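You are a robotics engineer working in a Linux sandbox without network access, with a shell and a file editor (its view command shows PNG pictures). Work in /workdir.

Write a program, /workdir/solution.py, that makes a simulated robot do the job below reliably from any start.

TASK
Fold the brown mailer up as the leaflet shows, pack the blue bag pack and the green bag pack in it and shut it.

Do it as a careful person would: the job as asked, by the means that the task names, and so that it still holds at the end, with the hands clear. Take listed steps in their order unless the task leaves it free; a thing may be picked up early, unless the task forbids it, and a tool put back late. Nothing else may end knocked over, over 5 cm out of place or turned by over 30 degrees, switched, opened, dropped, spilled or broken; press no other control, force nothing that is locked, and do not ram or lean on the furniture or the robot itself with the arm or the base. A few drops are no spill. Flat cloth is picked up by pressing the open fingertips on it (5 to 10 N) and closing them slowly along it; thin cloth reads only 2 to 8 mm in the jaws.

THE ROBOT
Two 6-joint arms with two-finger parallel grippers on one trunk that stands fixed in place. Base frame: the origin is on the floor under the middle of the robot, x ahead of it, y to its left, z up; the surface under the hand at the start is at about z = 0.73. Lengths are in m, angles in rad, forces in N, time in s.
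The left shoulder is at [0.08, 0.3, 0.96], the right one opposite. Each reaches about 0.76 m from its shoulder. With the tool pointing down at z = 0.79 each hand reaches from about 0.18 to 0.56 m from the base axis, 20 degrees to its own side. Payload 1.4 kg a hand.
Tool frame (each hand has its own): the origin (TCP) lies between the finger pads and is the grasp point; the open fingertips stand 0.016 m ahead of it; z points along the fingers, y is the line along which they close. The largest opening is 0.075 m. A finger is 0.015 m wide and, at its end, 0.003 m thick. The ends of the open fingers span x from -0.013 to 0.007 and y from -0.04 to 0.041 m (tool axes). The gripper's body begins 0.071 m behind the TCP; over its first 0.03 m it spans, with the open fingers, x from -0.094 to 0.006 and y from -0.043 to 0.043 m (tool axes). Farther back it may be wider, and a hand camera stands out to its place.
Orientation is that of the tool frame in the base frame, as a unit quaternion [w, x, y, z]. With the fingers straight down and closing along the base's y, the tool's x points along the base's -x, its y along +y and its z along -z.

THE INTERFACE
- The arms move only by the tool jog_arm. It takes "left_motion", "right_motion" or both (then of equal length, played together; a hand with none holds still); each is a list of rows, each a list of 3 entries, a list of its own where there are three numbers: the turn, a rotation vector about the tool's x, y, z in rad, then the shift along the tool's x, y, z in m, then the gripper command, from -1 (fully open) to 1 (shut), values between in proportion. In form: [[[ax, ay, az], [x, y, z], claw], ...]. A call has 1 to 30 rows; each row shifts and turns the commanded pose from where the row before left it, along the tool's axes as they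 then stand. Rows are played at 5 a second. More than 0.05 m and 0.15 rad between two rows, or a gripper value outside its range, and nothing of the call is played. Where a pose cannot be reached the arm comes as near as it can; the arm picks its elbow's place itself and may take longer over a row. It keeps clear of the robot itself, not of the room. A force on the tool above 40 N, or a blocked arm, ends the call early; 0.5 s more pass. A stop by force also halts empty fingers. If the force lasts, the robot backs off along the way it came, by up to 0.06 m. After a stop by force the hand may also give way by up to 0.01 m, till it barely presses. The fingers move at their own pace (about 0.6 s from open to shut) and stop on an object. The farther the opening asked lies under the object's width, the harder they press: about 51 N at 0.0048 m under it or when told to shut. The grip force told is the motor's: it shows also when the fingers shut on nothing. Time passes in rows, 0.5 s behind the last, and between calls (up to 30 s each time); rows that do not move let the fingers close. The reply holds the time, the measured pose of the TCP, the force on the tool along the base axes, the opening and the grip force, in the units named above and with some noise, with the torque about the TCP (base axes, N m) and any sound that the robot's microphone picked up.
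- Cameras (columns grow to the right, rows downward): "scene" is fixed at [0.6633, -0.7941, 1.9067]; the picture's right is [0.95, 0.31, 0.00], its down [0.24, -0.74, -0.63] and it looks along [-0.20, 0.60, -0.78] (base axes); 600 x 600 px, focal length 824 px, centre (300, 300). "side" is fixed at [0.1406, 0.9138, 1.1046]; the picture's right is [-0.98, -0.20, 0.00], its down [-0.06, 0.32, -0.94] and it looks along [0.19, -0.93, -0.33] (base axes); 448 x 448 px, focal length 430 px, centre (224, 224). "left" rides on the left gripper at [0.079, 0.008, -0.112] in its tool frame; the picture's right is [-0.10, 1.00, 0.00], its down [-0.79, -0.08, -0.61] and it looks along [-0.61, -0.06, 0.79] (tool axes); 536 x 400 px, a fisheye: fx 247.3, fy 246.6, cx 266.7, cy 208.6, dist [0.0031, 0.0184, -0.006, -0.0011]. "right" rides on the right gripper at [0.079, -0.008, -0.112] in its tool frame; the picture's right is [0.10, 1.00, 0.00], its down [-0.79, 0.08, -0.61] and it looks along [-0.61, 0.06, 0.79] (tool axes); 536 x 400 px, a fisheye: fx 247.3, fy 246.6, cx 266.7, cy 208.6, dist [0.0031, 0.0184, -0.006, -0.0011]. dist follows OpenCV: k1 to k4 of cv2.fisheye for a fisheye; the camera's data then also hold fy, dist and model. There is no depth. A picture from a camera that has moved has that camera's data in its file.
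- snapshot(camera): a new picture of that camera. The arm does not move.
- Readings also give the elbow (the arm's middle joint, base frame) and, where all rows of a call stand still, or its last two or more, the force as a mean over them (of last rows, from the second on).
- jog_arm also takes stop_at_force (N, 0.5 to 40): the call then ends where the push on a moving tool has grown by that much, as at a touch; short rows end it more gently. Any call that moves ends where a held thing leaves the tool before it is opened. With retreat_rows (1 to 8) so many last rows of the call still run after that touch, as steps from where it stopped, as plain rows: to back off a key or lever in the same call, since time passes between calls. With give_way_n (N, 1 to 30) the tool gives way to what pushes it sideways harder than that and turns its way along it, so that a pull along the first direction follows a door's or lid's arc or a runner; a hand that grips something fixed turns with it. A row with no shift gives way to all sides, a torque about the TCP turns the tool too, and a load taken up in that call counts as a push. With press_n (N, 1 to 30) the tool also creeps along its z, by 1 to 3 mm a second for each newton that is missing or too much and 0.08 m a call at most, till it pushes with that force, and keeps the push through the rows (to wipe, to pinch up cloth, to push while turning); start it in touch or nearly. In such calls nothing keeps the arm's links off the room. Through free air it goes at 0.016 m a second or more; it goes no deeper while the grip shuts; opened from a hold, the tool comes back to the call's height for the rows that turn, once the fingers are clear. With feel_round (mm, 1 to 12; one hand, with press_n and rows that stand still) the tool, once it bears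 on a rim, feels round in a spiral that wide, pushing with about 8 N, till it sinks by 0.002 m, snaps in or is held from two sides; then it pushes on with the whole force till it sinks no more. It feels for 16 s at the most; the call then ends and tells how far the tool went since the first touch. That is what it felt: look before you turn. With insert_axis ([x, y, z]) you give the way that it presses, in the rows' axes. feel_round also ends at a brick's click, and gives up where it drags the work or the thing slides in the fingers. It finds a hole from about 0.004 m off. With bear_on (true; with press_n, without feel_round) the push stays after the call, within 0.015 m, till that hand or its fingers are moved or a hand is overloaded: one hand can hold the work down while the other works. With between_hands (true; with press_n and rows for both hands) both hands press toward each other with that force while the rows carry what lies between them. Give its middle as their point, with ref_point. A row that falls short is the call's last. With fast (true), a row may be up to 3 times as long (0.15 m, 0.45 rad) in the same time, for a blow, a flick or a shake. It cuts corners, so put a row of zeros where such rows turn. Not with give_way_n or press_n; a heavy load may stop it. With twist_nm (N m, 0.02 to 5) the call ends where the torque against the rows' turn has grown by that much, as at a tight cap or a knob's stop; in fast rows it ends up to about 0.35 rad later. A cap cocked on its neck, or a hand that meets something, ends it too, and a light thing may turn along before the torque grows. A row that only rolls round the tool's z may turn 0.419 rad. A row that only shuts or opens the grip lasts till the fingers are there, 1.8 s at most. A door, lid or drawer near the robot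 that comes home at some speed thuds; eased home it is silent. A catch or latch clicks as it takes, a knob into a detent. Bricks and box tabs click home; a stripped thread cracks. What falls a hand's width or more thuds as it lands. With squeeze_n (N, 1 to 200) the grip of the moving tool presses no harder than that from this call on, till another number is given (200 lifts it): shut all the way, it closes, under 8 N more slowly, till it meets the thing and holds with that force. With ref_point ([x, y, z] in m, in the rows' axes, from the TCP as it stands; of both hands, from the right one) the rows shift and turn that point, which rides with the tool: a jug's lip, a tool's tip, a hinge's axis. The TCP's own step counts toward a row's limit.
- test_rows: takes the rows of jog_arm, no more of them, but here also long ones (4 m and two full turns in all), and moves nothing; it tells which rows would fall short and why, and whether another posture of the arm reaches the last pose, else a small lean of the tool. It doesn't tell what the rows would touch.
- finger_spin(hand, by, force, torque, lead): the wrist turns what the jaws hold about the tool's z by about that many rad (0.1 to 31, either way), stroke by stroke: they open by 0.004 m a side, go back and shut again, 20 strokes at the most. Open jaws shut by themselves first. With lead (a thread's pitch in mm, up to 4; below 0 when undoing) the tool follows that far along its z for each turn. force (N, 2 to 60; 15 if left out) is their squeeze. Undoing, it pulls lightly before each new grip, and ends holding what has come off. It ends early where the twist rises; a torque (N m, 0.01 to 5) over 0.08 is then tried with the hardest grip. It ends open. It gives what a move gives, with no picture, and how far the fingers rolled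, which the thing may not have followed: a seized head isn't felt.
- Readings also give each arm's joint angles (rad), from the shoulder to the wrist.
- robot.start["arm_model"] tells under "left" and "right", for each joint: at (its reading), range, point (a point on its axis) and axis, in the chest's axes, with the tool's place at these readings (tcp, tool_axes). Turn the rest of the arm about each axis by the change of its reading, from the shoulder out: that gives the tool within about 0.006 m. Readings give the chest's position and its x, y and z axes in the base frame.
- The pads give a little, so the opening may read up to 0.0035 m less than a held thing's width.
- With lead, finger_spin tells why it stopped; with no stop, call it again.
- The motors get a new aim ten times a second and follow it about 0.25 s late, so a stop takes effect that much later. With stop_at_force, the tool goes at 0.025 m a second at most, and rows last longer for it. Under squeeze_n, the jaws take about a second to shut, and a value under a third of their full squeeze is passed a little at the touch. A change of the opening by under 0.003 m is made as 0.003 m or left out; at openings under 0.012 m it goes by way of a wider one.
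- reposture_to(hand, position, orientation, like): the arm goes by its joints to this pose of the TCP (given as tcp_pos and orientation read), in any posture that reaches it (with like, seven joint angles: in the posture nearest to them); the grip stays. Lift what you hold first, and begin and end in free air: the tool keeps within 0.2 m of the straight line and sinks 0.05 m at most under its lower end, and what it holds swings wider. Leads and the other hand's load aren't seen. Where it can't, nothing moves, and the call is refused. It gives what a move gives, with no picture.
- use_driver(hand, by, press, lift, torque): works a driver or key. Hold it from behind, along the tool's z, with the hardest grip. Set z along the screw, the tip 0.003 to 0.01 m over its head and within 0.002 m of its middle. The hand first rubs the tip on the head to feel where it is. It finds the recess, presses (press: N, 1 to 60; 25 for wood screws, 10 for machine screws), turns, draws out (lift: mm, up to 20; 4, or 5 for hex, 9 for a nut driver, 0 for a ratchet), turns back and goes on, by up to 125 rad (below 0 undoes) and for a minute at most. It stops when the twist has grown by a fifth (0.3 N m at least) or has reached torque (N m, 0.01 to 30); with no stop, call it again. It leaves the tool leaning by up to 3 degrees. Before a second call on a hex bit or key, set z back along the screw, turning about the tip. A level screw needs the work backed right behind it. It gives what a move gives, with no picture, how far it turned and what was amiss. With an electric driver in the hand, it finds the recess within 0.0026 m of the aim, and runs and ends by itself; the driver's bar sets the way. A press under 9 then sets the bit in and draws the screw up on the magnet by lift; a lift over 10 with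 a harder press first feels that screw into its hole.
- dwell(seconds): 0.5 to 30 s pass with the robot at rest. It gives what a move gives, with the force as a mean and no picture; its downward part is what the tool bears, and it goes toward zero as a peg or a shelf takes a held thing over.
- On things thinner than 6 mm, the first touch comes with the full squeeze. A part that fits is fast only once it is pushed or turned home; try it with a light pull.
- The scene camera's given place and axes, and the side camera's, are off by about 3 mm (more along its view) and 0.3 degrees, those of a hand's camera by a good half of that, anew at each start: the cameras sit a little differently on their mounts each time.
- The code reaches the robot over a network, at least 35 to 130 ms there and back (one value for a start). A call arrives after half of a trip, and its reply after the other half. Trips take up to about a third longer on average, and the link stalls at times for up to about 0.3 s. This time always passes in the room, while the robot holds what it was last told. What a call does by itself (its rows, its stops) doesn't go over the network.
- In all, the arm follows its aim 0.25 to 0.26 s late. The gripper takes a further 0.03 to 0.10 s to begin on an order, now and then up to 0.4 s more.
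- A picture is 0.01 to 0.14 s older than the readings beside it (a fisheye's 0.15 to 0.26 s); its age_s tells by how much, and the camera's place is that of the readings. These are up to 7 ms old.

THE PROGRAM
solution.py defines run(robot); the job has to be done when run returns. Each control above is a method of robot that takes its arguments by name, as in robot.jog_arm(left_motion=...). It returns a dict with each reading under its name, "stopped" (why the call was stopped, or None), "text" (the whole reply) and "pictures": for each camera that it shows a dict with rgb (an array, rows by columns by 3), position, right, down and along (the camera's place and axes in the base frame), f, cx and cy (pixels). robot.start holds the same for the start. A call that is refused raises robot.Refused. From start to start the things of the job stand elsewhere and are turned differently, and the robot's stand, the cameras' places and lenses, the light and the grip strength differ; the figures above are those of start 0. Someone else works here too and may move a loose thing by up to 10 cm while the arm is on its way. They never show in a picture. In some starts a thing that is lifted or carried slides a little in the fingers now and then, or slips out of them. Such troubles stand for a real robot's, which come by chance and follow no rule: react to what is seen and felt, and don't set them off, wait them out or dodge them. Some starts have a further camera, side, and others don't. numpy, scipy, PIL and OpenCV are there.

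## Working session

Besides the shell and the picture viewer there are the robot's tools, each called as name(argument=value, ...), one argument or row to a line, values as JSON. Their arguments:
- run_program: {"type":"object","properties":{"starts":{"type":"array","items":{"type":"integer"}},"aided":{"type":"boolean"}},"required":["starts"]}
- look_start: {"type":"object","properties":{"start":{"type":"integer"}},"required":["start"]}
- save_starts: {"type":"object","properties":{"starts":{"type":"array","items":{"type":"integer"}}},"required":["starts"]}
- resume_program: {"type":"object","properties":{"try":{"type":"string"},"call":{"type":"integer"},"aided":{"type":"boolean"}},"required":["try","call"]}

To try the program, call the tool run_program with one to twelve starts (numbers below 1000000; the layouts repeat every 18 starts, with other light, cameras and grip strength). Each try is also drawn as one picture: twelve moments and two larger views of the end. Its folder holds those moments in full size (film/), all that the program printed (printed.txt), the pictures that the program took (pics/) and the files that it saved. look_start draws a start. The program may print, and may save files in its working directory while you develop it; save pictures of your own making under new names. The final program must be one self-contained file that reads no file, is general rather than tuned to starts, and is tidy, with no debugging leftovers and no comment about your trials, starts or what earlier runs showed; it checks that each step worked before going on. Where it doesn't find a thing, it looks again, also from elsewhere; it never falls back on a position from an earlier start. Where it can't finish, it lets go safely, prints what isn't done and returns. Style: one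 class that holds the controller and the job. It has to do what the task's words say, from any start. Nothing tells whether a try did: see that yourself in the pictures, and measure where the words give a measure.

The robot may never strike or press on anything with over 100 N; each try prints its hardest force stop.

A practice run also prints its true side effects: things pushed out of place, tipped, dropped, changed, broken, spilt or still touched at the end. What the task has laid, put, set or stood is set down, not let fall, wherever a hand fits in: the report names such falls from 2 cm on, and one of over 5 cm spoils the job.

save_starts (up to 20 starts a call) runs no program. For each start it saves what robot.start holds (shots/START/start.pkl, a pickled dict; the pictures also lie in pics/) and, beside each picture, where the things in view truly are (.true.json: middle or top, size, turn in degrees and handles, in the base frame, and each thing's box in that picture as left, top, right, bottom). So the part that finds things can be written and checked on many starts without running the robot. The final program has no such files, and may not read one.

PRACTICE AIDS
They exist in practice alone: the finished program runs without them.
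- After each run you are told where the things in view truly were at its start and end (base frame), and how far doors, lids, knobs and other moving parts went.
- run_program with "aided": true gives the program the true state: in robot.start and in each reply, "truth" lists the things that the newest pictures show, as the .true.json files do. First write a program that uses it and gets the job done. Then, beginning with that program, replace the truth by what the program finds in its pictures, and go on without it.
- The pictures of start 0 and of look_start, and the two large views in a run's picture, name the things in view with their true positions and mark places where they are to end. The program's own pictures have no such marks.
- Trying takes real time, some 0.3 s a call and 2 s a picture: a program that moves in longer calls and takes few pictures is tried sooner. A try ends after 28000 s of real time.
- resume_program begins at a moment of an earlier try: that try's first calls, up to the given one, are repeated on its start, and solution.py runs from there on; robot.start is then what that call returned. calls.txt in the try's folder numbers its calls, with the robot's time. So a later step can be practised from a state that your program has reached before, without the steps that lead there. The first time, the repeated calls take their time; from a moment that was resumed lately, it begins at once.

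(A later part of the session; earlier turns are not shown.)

```bash
cd /workdir && ls -la . src && wc -l src/*.py *.py
```

```text
.:
total 188
drwxr-xr-x 10 agent agent  4096 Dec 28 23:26 .
drwxr-xr-x 22 root  root   4096 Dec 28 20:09 ..
drwxr-xr-x  2 agent agent  4096 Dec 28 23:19 __pycache__
-rw-r--r--  1 agent agent  2717 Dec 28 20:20 blank.py
-rw-r--r--  1 agent agent   119 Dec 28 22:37 build.py
-rw-r--r--  1 agent agent  8090 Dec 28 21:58 ctl.py
-rw-r--r--  1 agent agent  4140 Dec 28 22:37 dev.py
-rw-r--r--  1 agent agent  3612 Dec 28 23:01 dry.py
-rw-r--r--  1 agent agent  3395 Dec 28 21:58 ex.py
-rw-r--r--  1 agent agent  1952 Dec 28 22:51 feas.py
-rw-r--r--  1 agent agent  1623 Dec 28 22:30 fik.py
-rw-r--r--  1 agent agent 43805 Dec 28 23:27 job.py
-rw-r--r--  1 agent agent  1809 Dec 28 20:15 kin.py
-rw-r--r--  1 agent agent   668 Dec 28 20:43 lg.py
-rw-r--r--  1 agent agent  4814 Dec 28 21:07 model.py
-rw-r--r--  1 agent agent   404 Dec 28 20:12 mont.py
drwxr-xr-x  2 agent agent  4096 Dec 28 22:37 old
drwxr-xr-x  2 agent agent  4096 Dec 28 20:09 pics
drwxr-xr-x 39 agent agent  4096 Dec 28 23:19 runs
-rw-r--r--  1 agent agent   565 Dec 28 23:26 s1.py
-rw-r--r--  1 agent agent  1211 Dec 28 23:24 s2.py
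-rw-r--r--  1 agent agent   633 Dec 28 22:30 s3.py
-rw-r--r--  1 agent agent   715 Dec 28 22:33 s4.py
drwxr-xr-x 20 agent agent  4096 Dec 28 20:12 shots
-rw-r--r--  1 agent agent  1146 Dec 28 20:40 show.py
-rw-r--r--  1 agent agent   185 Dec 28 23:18 solution.py
drwxr-xr-x  2 agent agent  4096 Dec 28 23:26 src
drwxr-xr-x  3 agent agent  4096 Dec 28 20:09 start0
-rw-r--r--  1 agent agent   746 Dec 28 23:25 t1.py
-rw-r--r--  1 agent agent   529 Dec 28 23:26 t2.py
drwxr-xr-x  2 agent agent  4096 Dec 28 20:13 v
-rw-r--r--  1 agent agent   818 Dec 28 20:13 vis.py

src:
total 72
drwxr-xr-x  2 agent agent  4096 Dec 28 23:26 .
drwxr-xr-x 10 agent agent  4096 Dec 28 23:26 ..
-rw-r--r--  1 agent agent  7760 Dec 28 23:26 0_head.py
-rw-r--r--  1 agent agent 12760 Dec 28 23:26 1_arm.py
-rw-r--r--  1 agent agent  9621 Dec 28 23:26 2_sight.py
-rw-r--r--  1 agent agent   768 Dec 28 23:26 3_survey.py
-rw-r--r--  1 agent agent  8276 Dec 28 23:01 5_walls.py
-rw-r--r--  1 agent agent  4575 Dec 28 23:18 6_sides.py
-rw-r--r--  1 agent agent    45 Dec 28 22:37 9_tail.py
   179 src/0_head.py
   239 src/1_arm.py
   158 src/2_sight.py
    12 src/3_survey.py
   144 src/5_walls.py
    87 src/6_sides.py
     3 src/9_tail.py
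    50 blank.py
     2 build.py
   153 ctl.py
    74 dev.py
    52 dry.py
    60 ex.py
    37 feas.py
    28 fik.py
   822 job.py
    40 kin.py
     9 lg.py
    79 model.py
     9 mont.py
    11 s1.py
    20 s2.py
    14 s3.py
    13 s4.py
    16 show.py
     6 solution.py
    16 t1.py
     8 t2.py
    16 vis.py
  2357 total
```

```bash
cd /workdir && cat src/0_head.py src/1_arm.py
```

```text
"""Fold the brown mailer, pack the two bag packs in it and shut it.

The job is described in millimetres and degrees in the mailer's own frame: the origin lies
on the table under the middle of the base, X points to the lid, Y to the left of it, Z up.
The arms are described in metres and radians in the robot's base frame.
"""
from types import SimpleNamespace

import cv2
import numpy as np

LEFT, RIGHT = 1, -1
NAME = {LEFT: 'left', RIGHT: 'right'}
DEG = np.pi / 180
TABLE = 0.730
DOWN = np.diag([-1.0, 1.0, -1.0])

# Arm: the six moving joints, their stiffness, and the lag that friction and sag give them.
JOINTS = [0, 1, 3, 4, 5, 6]
STIFFNESS = np.array([80, 80, 80, 10, 10, 10.0])
FRICTION = np.array([0.43, 1.5, 1.0, 0.7, 0.72, 0.85]) * DEG
SAG = np.array([0, -0.3, 0, 0, 0, 0]) * DEG
MID_POSTURE = np.array([0.5, 0.8, 1.3, 0.7, 1.6, 0])

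# Errors of an arm, as expected value and spread: joint offsets (6), shift and tilt of the
# shoulder (3 + 3), shift and tilt of the camera (3 + 3), backlash (6), joint scale (6).
ERROR_MEAN = np.r_[np.array([0, 0.8, 0, 0, 0, 0]) * DEG, 0, 0, 0, 0, -DEG, 0, np.zeros(6),
                   np.array([0.2, 0.1, 0.1, 0.25, 0.23, 0.2]) * DEG, np.zeros(6)]
ERROR_SPREAD = np.r_[np.array([3, 1, 1, 4, 1, 4]) * DEG, 0.015, 0.015, 0.006, 0.7 * DEG, DEG, DEG,
                     0.0012, 0.0012, 0.003, [0.2 * DEG] * 3, [0.1 * DEG] * 3, [0.15 * DEG] * 3, [0.004] * 6]


def rot(vector):
    return cv2.Rodrigues(np.array(vector, float))[0]


def rotvec(R):
    v = np.array([R[2, 1] - R[1, 2], R[0, 2] - R[2, 0], R[1, 0] - R[0, 1]]) / 2
    sine, cosine = np.linalg.norm(v), (np.trace(R) - 1) / 2
    if sine < 1e-6:
        return v if cosine > 0 else cv2.Rodrigues(R)[0].ravel()
    return v * np.arctan2(sine, cosine) / sine


def quaternion_matrix(q):
    q = np.array(q, float) / np.linalg.norm(q)
    K = np.cross(np.eye(3), q[1:])
    return np.eye(3) + 2 * q[0] * K + 2 * K @ K


def spin(degrees):
    return rot([0, 0, degrees * DEG])


def wrap(degrees):
    return (degrees + 180) % 360 - 180


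def attitude(heel, roll=0, pitch=0):
    """A hand that points down, its heel toward the given azimuth, then rolled and pitched."""
    return spin(heel) @ rot([roll * DEG, 0, 0]) @ rot([0, pitch * DEG, 0]) @ DOWN


def fingertip(side=0, width=0):
    """The end of one finger (side +-1) or the point between both, in the tool's frame."""
    return np.array([0.5, side * (width / 2 + 1), 16.0])


def panel_table():
    """name: (parent, point on the crease, axis of the fold, outline when flat)."""
    table = {
        'base': (None, None, None, [(-54, -93), (54, -93), (54, 93), (-54, 93)]),
        'front': ('base', (-54, 0), (0, 1), [(-113, -90), (-54, -90), (-54, 90), (-113, 90)]),
        'back': ('base', (54, 0), (0, -1), [(54, -90), (113, -90), (113, 90), (54, 90)]),
        'lid': ('back', (113, 0), (0, -1), [(113, -82), (217.4, -82), (217.4, 82), (113, 82)]),
        'tuck': ('lid', (217.4, 0), (0, -1), [(217.4, -78), (253, -78), (265, -73), (269.5, -62),
                                              (269.5, 62), (265, 73), (253, 78), (217.4, 78)])}
    ear = [(57, 90), (111, 90), (110, 116), (95, 140), (60, 140), (57.5, 137)]
    wing = [(113.5, 82), (210.5, 82), (192, 132.5), (158, 132.5), (142, 122), (129, 110), (120, 98)]
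    for side in (LEFT, RIGHT):
        for name, parent, crease, outline in (
                ('front ear', 'front', 90, [(-x, y) for x, y in ear[::-1]]),
                ('back ear', 'back', 90, ear),
                ('outer', 'base', 93, [(-55.5, 93), (55.5, 93), (55.5, 152.5), (-55.5, 152.5)]),
                ('top', ('outer', side), 152.5, [(-51.5, 152.5), (51.5, 152.5), (51.5, 159), (-51.5, 159)]),
                ('inner', ('top', side), 159, [(-51.5, 159), (51.5, 159), (49, 217), (-49, 217)]),
                ('wing', 'lid', 82, wing)):
            table[name, side] = (parent, (0, side * crease), (side, 0),
                                 [(x, side * y) for x, y in outline[::side]])
    return table


def rim_points(outline, step=6):
    """Points along an outline, corners included, and the outward normal at each."""
    points, normals = [], []
    corners = np.c_[outline, np.zeros(len(outline))]
    for a, b in zip(corners, np.roll(corners, -1, 0)):
        count = int(np.linalg.norm(b - a) / step) + 1
        points += [a + (b - a) * i / count for i in range(count)]
        normals += [np.cross(b - a, [0, 0, 1]) / np.linalg.norm(b - a) * (i > 0) for i in range(count)]
    return np.array(points), np.array(normals)


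def panel_poses(angles):
    """Turn and shift that take each panel from the flat blank to its folded place."""
    poses = {'base': (np.eye(3), np.array([0, 0, 1.5]))}
    for name, (parent, crease, axis, _) in list(PANELS.items())[1:]:
        (R, t), fold, crease = poses[parent], rot(np.r_[axis, 0] * angles[name] * DEG), np.r_[crease, 0]
        poses[name] = R @ fold, R @ (crease - fold @ crease) + t
    return poses


def flat_shape(points, margin=0):
    """Which points (X, Y) lie on the flat blank, grown by a margin."""
    image = np.zeros((700, 700), np.uint8)
    for *_, outline in PANELS.values():
        cv2.fillPoly(image, [np.round(np.add(outline, 350)).astype(np.int32)], 1)
    image = cv2.morphologyEx(image, cv2.MORPH_CLOSE, np.ones((5, 5)))
    depth = cv2.distanceTransform(image, cv2.DIST_L2, 5) - cv2.distanceTransform(1 - image, cv2.DIST_L2, 5)
    index = np.clip(np.round(points[..., :2] + 350), 0, 699).astype(int)
    return depth[index[..., 1], index[..., 0]] > -margin


def project(view, points):
    """Pixels of points given in mm in the base frame, with z counted from the table."""
    x, y, z = np.moveaxis((points - view.origin) @ view.axes, -1, 0)
    lens = view.lens
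    if lens.get('model') == 'fisheye':
        radius = np.hypot(x, y) + 1e-9
        angle = np.minimum(np.arctan2(radius, z), 1.6)
        scale = angle * np.polyval([*lens['dist'][::-1], 1], angle ** 2) / radius
    else:
        scale = 1 / np.maximum(z, 1)
    return np.stack([lens['cx'] + lens['f'] * x * scale, lens['cy'] + lens.get('fy', lens['f']) * y * scale], -1)


def sample(image, pixels):
    """The image at pixels (rows x columns x 2), NaN outside it."""
    return cv2.remap(image, pixels.astype(np.float32), None, cv2.INTER_LINEAR, borderValue=(np.nan,) * 4)


def plan_grid(step, near, far, left, height=0):
    x, y = np.meshgrid(np.arange(near, far, step), np.arange(-left, left + 1, step), indexing='ij')
    return np.stack([x, y, np.full(x.shape, height)], -1).astype(float)


def jacobian(function, x, steps):
    """The value, and its change for one step of each variable."""
    value = function(x)
    return value, np.array([(function(x + step * 0.01) - value) * 100 for step in np.diag(steps)]).T


PANELS = panel_table()
RIMS = {name: rim_points(panel[3]) for name, panel in PANELS.items()}
PACK_TINT = {'blue': np.array([-0.5, 0, 0.5]), 'green': np.array([-1, 2, -1]) / 3}
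BLANK_MIDDLE = np.array([55.0, 0, 0])


class Trouble(Exception):
    """A step did not go as planned."""


class MailerJob:
    def __init__(self, robot):
        self.robot = robot
        self.reading = robot.start
        self.links, self.command, self.width, self.target, self.aim = {}, {}, {}, {}, {}
        self.heading, self.load, self.error, self.sightings = {}, {}, {}, {}
        for hand, name in NAME.items():
            self.links[hand] = self.measure_links(robot.start['arm_model'][name])
            self.error[hand] = ERROR_MEAN.copy()
            self.sightings[hand] = []
            self.width[hand] = 75.0
            self.rest_here(hand)
        self.sounds = []
        self.place = np.zeros(3)
        self.mirror = 1
        self.angle = dict.fromkeys(PANELS, 0.0)

    # ------------------------------------------------------------------ kinematics

    def measure_links(self, model):
        chest = np.array([0, 0, 0.96])
        axes = np.array(model['axis'])[JOINTS]
        links = dict(at=np.array(model['at'])[JOINTS], range=np.array(model['range'])[JOINTS],
                     points=np.array(model['point'])[JOINTS] + chest,
                     axes=axes / np.linalg.norm(axes, axis=1)[:, None],
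                     tcp=np.array(model['tcp']) + chest, tool=rot(rotvec(np.array(model['tool_axes']).T)))
        posture = np.array([0, 0.5, 1.5, 1.0, np.pi / 2, 0])
        p, R, points, axes = self.chain(links, posture)
        along = np.linalg.lstsq(np.c_[axes[4], -axes[5]], points[5] - points[4], rcond=None)[0][0]
        wrist = points[4] + axes[4] * along
        plane = np.r_[points[1:4], [wrist]] @ [1, 0, 1j] - points[0, 0]
        links.update(posture=posture, wrist=R.T @ (wrist - p), shoulder=plane[0], bones=np.diff(plane),
                     pitch=np.arctan2(R[0, 2], -R[2, 2]),
                     signs=np.sign([axes[0, 2], *-axes[1:4, 1], axes[4, 0], -axes[5, 2]]))
        return links

    @staticmethod
    def chain(links, q):
        """The tool's nominal pose, and a point on each joint's axis with its direction."""
        R, t, points, axes = np.eye(3), np.zeros(3), [], []
        for point, axis, turn in zip(links['points'], links['axes'], q - links['at']):
            points.append(R @ point + t)
            axes.append(R @ axis)
            step = rot(axis * turn)
            R, t = R @ step, t + R @ (point - step @ point)
        return R @ links['tcp'] + t, R @ links['tool'], np.array(points), np.array(axes)

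    @staticmethod
    def unchain(links, p, R):
        """Joint angles for a nominal pose, elbow up; too far a pose overstretches the elbow."""
        wrist = p + R @ links['wrist']
        out = wrist[:2] - links['points'][0, :2]
        azimuth = np.arctan2(out[1], out[0])
        M = rot([0, 0, -azimuth]) @ R
        roll, pitch = np.arcsin(np.clip(M[1, 2], -1, 1)), np.arctan2(M[0, 2], -M[2, 2])
        twist = attitude(0, roll / DEG).T @ rot([0, pitch, 0]) @ M
        pitch -= links['pitch']
        upper, fore, offset = links['bones']
        span = complex(np.hypot(*out), wrist[2]) - links['shoulder'] - offset * np.exp(1j * pitch)
        a, b = abs(upper), abs(fore)
        cosine = max((abs(span) ** 2 - a * a - b * b) / (2 * a * b), -1)
        elbow = np.arccos(cosine) if cosine < 1 else -np.sqrt(2 * cosine - 2)
        lift = np.angle(span) + np.arctan2(b * np.sin(elbow), a + b * np.cos(elbow))
        first, second = lift - np.angle(upper), lift - elbow - np.angle(fore)
        turns = [azimuth, first, second - first, pitch - second, roll, np.arctan2(twist[1, 0], twist[0, 0])]
        return links['posture'] + links['signs'] * turns

    def true_pose(self, hand, angles, error=None):
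        e = self.error[hand] if error is None else error
        links = self.links[hand]
        p, R = self.chain(links, angles + e[:6] + e[24:] * (angles - MID_POSTURE))[:2]
        tilt, root = rot(e[9:12]), links['points'][0]
        return tilt @ (p - root) + root + e[6:9], tilt @ R

    def angles_for(self, hand, p, R):
        e, links = self.error[hand], self.links[hand]
        tilt, root = rot(e[9:12]), links['points'][0]
        q = self.unchain(links, tilt.T @ (p - root - e[6:9]) + root, tilt.T @ R)
        return (q - e[:6] + e[24:] * MID_POSTURE) / (1 + e[24:])

    def slack(self, hand, angles):
        """How far the nearest joint is from its end stop."""
        low, high = self.links[hand]['range'].T
        return min((angles - low).min(), (high - angles).min())

    def balls(self, hand, angles, width):
        """Spheres (x, y, z above the table, radius; mm) that cover the hand and the arm."""
        p, R, points, _ = self.chain(self.links[hand], angles)
        finger = np.array([(0, 1, 12, 6), (-5, 2, 3, 11), (-10, 3, -8, 16), (-18, 5, -22, 23),
                           (-45, 7, -35, 21), (-15, 9, -47, 22), (-78, 9, -46, 21)]) + [0, width / 2, 0, 0]
        half = np.vstack([finger, [(-18, 22, -72, 26), (-70, 22, -72, 26)]])
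        tool = np.vstack([half, half * [1, -1, 1, 1], [(-44, 0, z, 31) for z in (-110, -145, -180)],
                          [(20, 0, -120, 10), (50, 0, -120, 10), (83, 8 * hand, -119, 18)]])
        wrist = R @ [-44, 0, -167]
        shoulder, elbow, pitch, roll = (points[1:5] - p) * 1000
        motor = (roll - wrist) / np.linalg.norm(roll - wrist)
        limbs = [(wrist + 35 * motor, wrist + 72 * motor, 2, 38), (pitch, wrist + 45 * motor, 2, 40),
                 (elbow, pitch, 7, 38), (shoulder, elbow, 7, 42)]
        balls = np.vstack([np.c_[tool[:, :3] @ R.T, tool[:, 3]]] +
                          [np.c_[np.linspace(a, b, count), [radius] * count] for a, b, count, radius in limbs])
        p_true, R_true = self.true_pose(hand, angles)
        balls[:, :3] = balls[:, :3] @ R @ R_true.T + (p_true - [0, 0, TABLE]) * 1000
        return balls

    def posture(self, hand, leg):
        return self.angles_for(hand, leg['p'] - leg['R'] @ leg['by'], leg['R'])

    def ease(self, hand, leg):
        """How comfortably the arm reaches a leg's end, clear of its stand: above 0.2 is good."""
        angles = self.posture(hand, leg)
        x, y, z, radius = self.balls(hand, angles, leg['width'] or 0)[:-7].T
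        stand = np.linalg.norm(np.clip([x - 166, np.abs(y) - 430, np.abs(z - 90) - 35], 0, None), axis=0) - radius
        return min(self.slack(hand, angles), np.pi - 0.55 - angles[2], stand.min() / 100)

    def read_joints(self, hand):
        return np.array(self.reading[NAME[hand] + '_joint angles'])[JOINTS]

    def read_pose(self, hand):
        return (np.array(self.reading[NAME[hand] + '_tcp_pos']),
                quaternion_matrix(self.reading[NAME[hand] + '_orientation']))

    def read_width(self, hand):
        return self.reading[NAME[hand] + '_grip_width'] * 1000

    def sensed_pose(self, hand, q=None, lag=None, error=None):
        """Where the tool truly is, from the motors' angles and the way they are pulled."""
        if q is None:
            q = self.read_joints(hand)
            lag = self.target[hand] - q
        e = self.error[hand] if error is None else error
        return self.true_pose(hand, q - e[18:24] * np.tanh(lag / (0.6 * FRICTION)), e)

    # ---------------------------------------------------------------------- motion

    def rest_here(self, hand):
        """The robot has taken the measured pose as its command."""
        self.command[hand] = self.read_pose(hand)
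        self.target[hand] = self.read_joints(hand)
        self.aim[hand] = self.read_joints(hand)
        self.heading[hand] = np.zeros(6)
        self.load[hand] = np.zeros(6)

    def frame(self, place=None):
        """Axes and origin of the mailer's frame; mirrored work has its Y reversed."""
        x, y, turn = self.place if place is None else place
        return spin(turn) * [1, self.mirror, 1], np.array([x / 1000, y / 1000, TABLE])

    def leg(self, point, turn, width=None, by=fingertip(), push=(0, 0, 0), at=None,
            pace=20, rows=None, place=None):
        """One straight move of the tool point `by` to `point`, pushing with `push` through `at`."""
        axes, origin = self.frame(place)
        flip = np.array([1, self.mirror, 1])
        R = axes @ (attitude(*turn) if len(np.shape(turn)) == 1 else turn) * flip
        by = by * flip / 1000
        p = axes @ point / 1000 + origin
        force = axes @ push
        lever = R @ by + (0 if at is None else axes @ np.subtract(at, point) / 1000)
        return dict(p=p, R=R, width=width, by=by, load=np.r_[force, np.cross(lever, force)],
                    pace=pace / 1000, rows=rows)

    def route(self, hand, legs):
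        """Joint angles, opening and load for each row along the legs."""
        angles, width, load = self.aim[hand], self.width[hand], self.load[hand]
        steps = []
        for leg in legs:
            p0, R0 = self.true_pose(hand, angles)
            by, turn = leg['by'], rotvec(R0.T @ leg['R'])
            shift = leg['p'] - p0 - R0 @ by
            width = width if leg['width'] is None else leg['width']
            first, last = angles, self.posture(hand, leg)
            rows = leg['rows'] or int(max(np.linalg.norm(shift) / leg['pace'],
                                          np.abs(last - first).max() / (5 * leg['pace']))) + 1
            for t in np.arange(1, rows + 1) / rows:
                if leg.get('swing'):
                    angles = first + (last - first) * t
                else:
                    R = R0 @ rot(turn * t)
                    angles = self.angles_for(hand, p0 + R0 @ by + shift * t - R @ by, R)
                steps.append((angles, width, load + (leg['load'] - load) * t))
            load = leg['load']
        return steps

    def go(self, legs, rest=0, **options):
        """Play the legs of one hand or both, allowing for the joints' friction and give."""
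        routes = {hand: self.route(hand, way if isinstance(way, list) else [way]) for hand, way in legs.items()}
        count = max(map(len, routes.values())) + rest
        if any(self.slack(hand, step[0]) < -0.05 for hand in routes for step in routes[hand]):
            self.out_of_reach(routes)
        rows = {hand: [] for hand in routes}
        for i in range(count):
            poses = {hand: self.lead(hand, *steps[min(i, len(steps) - 1)]) for hand, steps in routes.items()}
            parts = 1 + int(max(max(np.linalg.norm(p - self.command[hand][0]) / 0.048,
                                    np.linalg.norm(rotvec(self.command[hand][1].T @ R)) / 0.145)
                                for hand, (p, R) in poses.items()))
            for left in range(parts, 0, -1):
                for hand, (p, R) in poses.items():
                    p0, R0 = self.command[hand]
                    shift, turn = (p - p0) / left, rotvec(R0.T @ R) / left
                    rows[hand].append([turn.tolist(), (R0.T @ shift).tolist(), 1 - self.width[hand] / 37.5])
                    self.command[hand] = (p0 + shift, R0 @ rot(turn))
        for i in range(0, len(rows[hand]), 30):
            self.send({hand: rows[hand][i:i + 30] for hand in rows}, options)

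    def out_of_reach(self, routes):
        raise Trouble('a pose is out of reach')

    def lead(self, hand, angles, width, load):
        """The pose to command so that the arm comes to `angles` and bears `load` there."""
        links = self.links[hand]
        self.heading[hand] = np.clip(self.heading[hand] + (angles - self.aim[hand]) / (0.15 * DEG), -1, 1)
        p, _, points, axes = self.chain(links, angles)
        torque = np.cross(axes, p - points) @ load[:3] + axes @ load[3:]
        target = angles + self.heading[hand] * (FRICTION + self.error[hand][18:24]) + SAG + torque / STIFFNESS
        self.target[hand] = np.clip(target, links['range'][:, 0] + 0.01, links['range'][:, 1] - 0.01)
        self.aim[hand], self.width[hand], self.load[hand] = angles, float(width), load
        return self.chain(links, self.target[hand])[:2]

    def send(self, rows, options):
        reply = self.robot.jog_arm(**{NAME[hand] + '_motion': rows[hand] for hand in rows}, **options)
        self.take(reply)
        short = [key for key in reply if 'out of reach' in key]
        if reply['stopped'] or short:
            for hand in rows:
                self.rest_here(hand)
            raise Trouble(reply['stopped'] or short[0])

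    def take(self, reply):
        self.reading = reply
        self.sounds += [str(value) for key, value in reply.items() if 'sound' in key or 'hear' in key]

    def wait(self, seconds):
        self.take(self.robot.dwell(seconds=seconds))

    def where(self, hand, by=fingertip()):
        """A tool point's place in the mailer's frame."""
        axes, origin = self.frame()
        p, R = self.sensed_pose(hand)
        return axes.T @ (p + R @ (by * [1, self.mirror, 1]) / 1000 - origin) * 1000

    def spot(self, point, turn, width=None, **more):
        """A leg to a place given in the base frame, in mm, with z counted from the table."""
        mirror, self.mirror = self.mirror, 1
        leg = self.leg(point, turn, width, place=(0, 0, 0), **more)
        self.mirror = mirror
        return leg

    def free(self, point, turn, width=None, **more):
        """Such a leg through free air, made joint by joint."""
        return dict(self.spot(point, turn, width, pace=35, **more), swing=True)

    def aside(self, hand, width=None):
        return self.free((300, hand * 400, 190), (0,), width)

    def park(self, *hands):
        self.go({hand: self.aside(hand) for hand in hands})
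```

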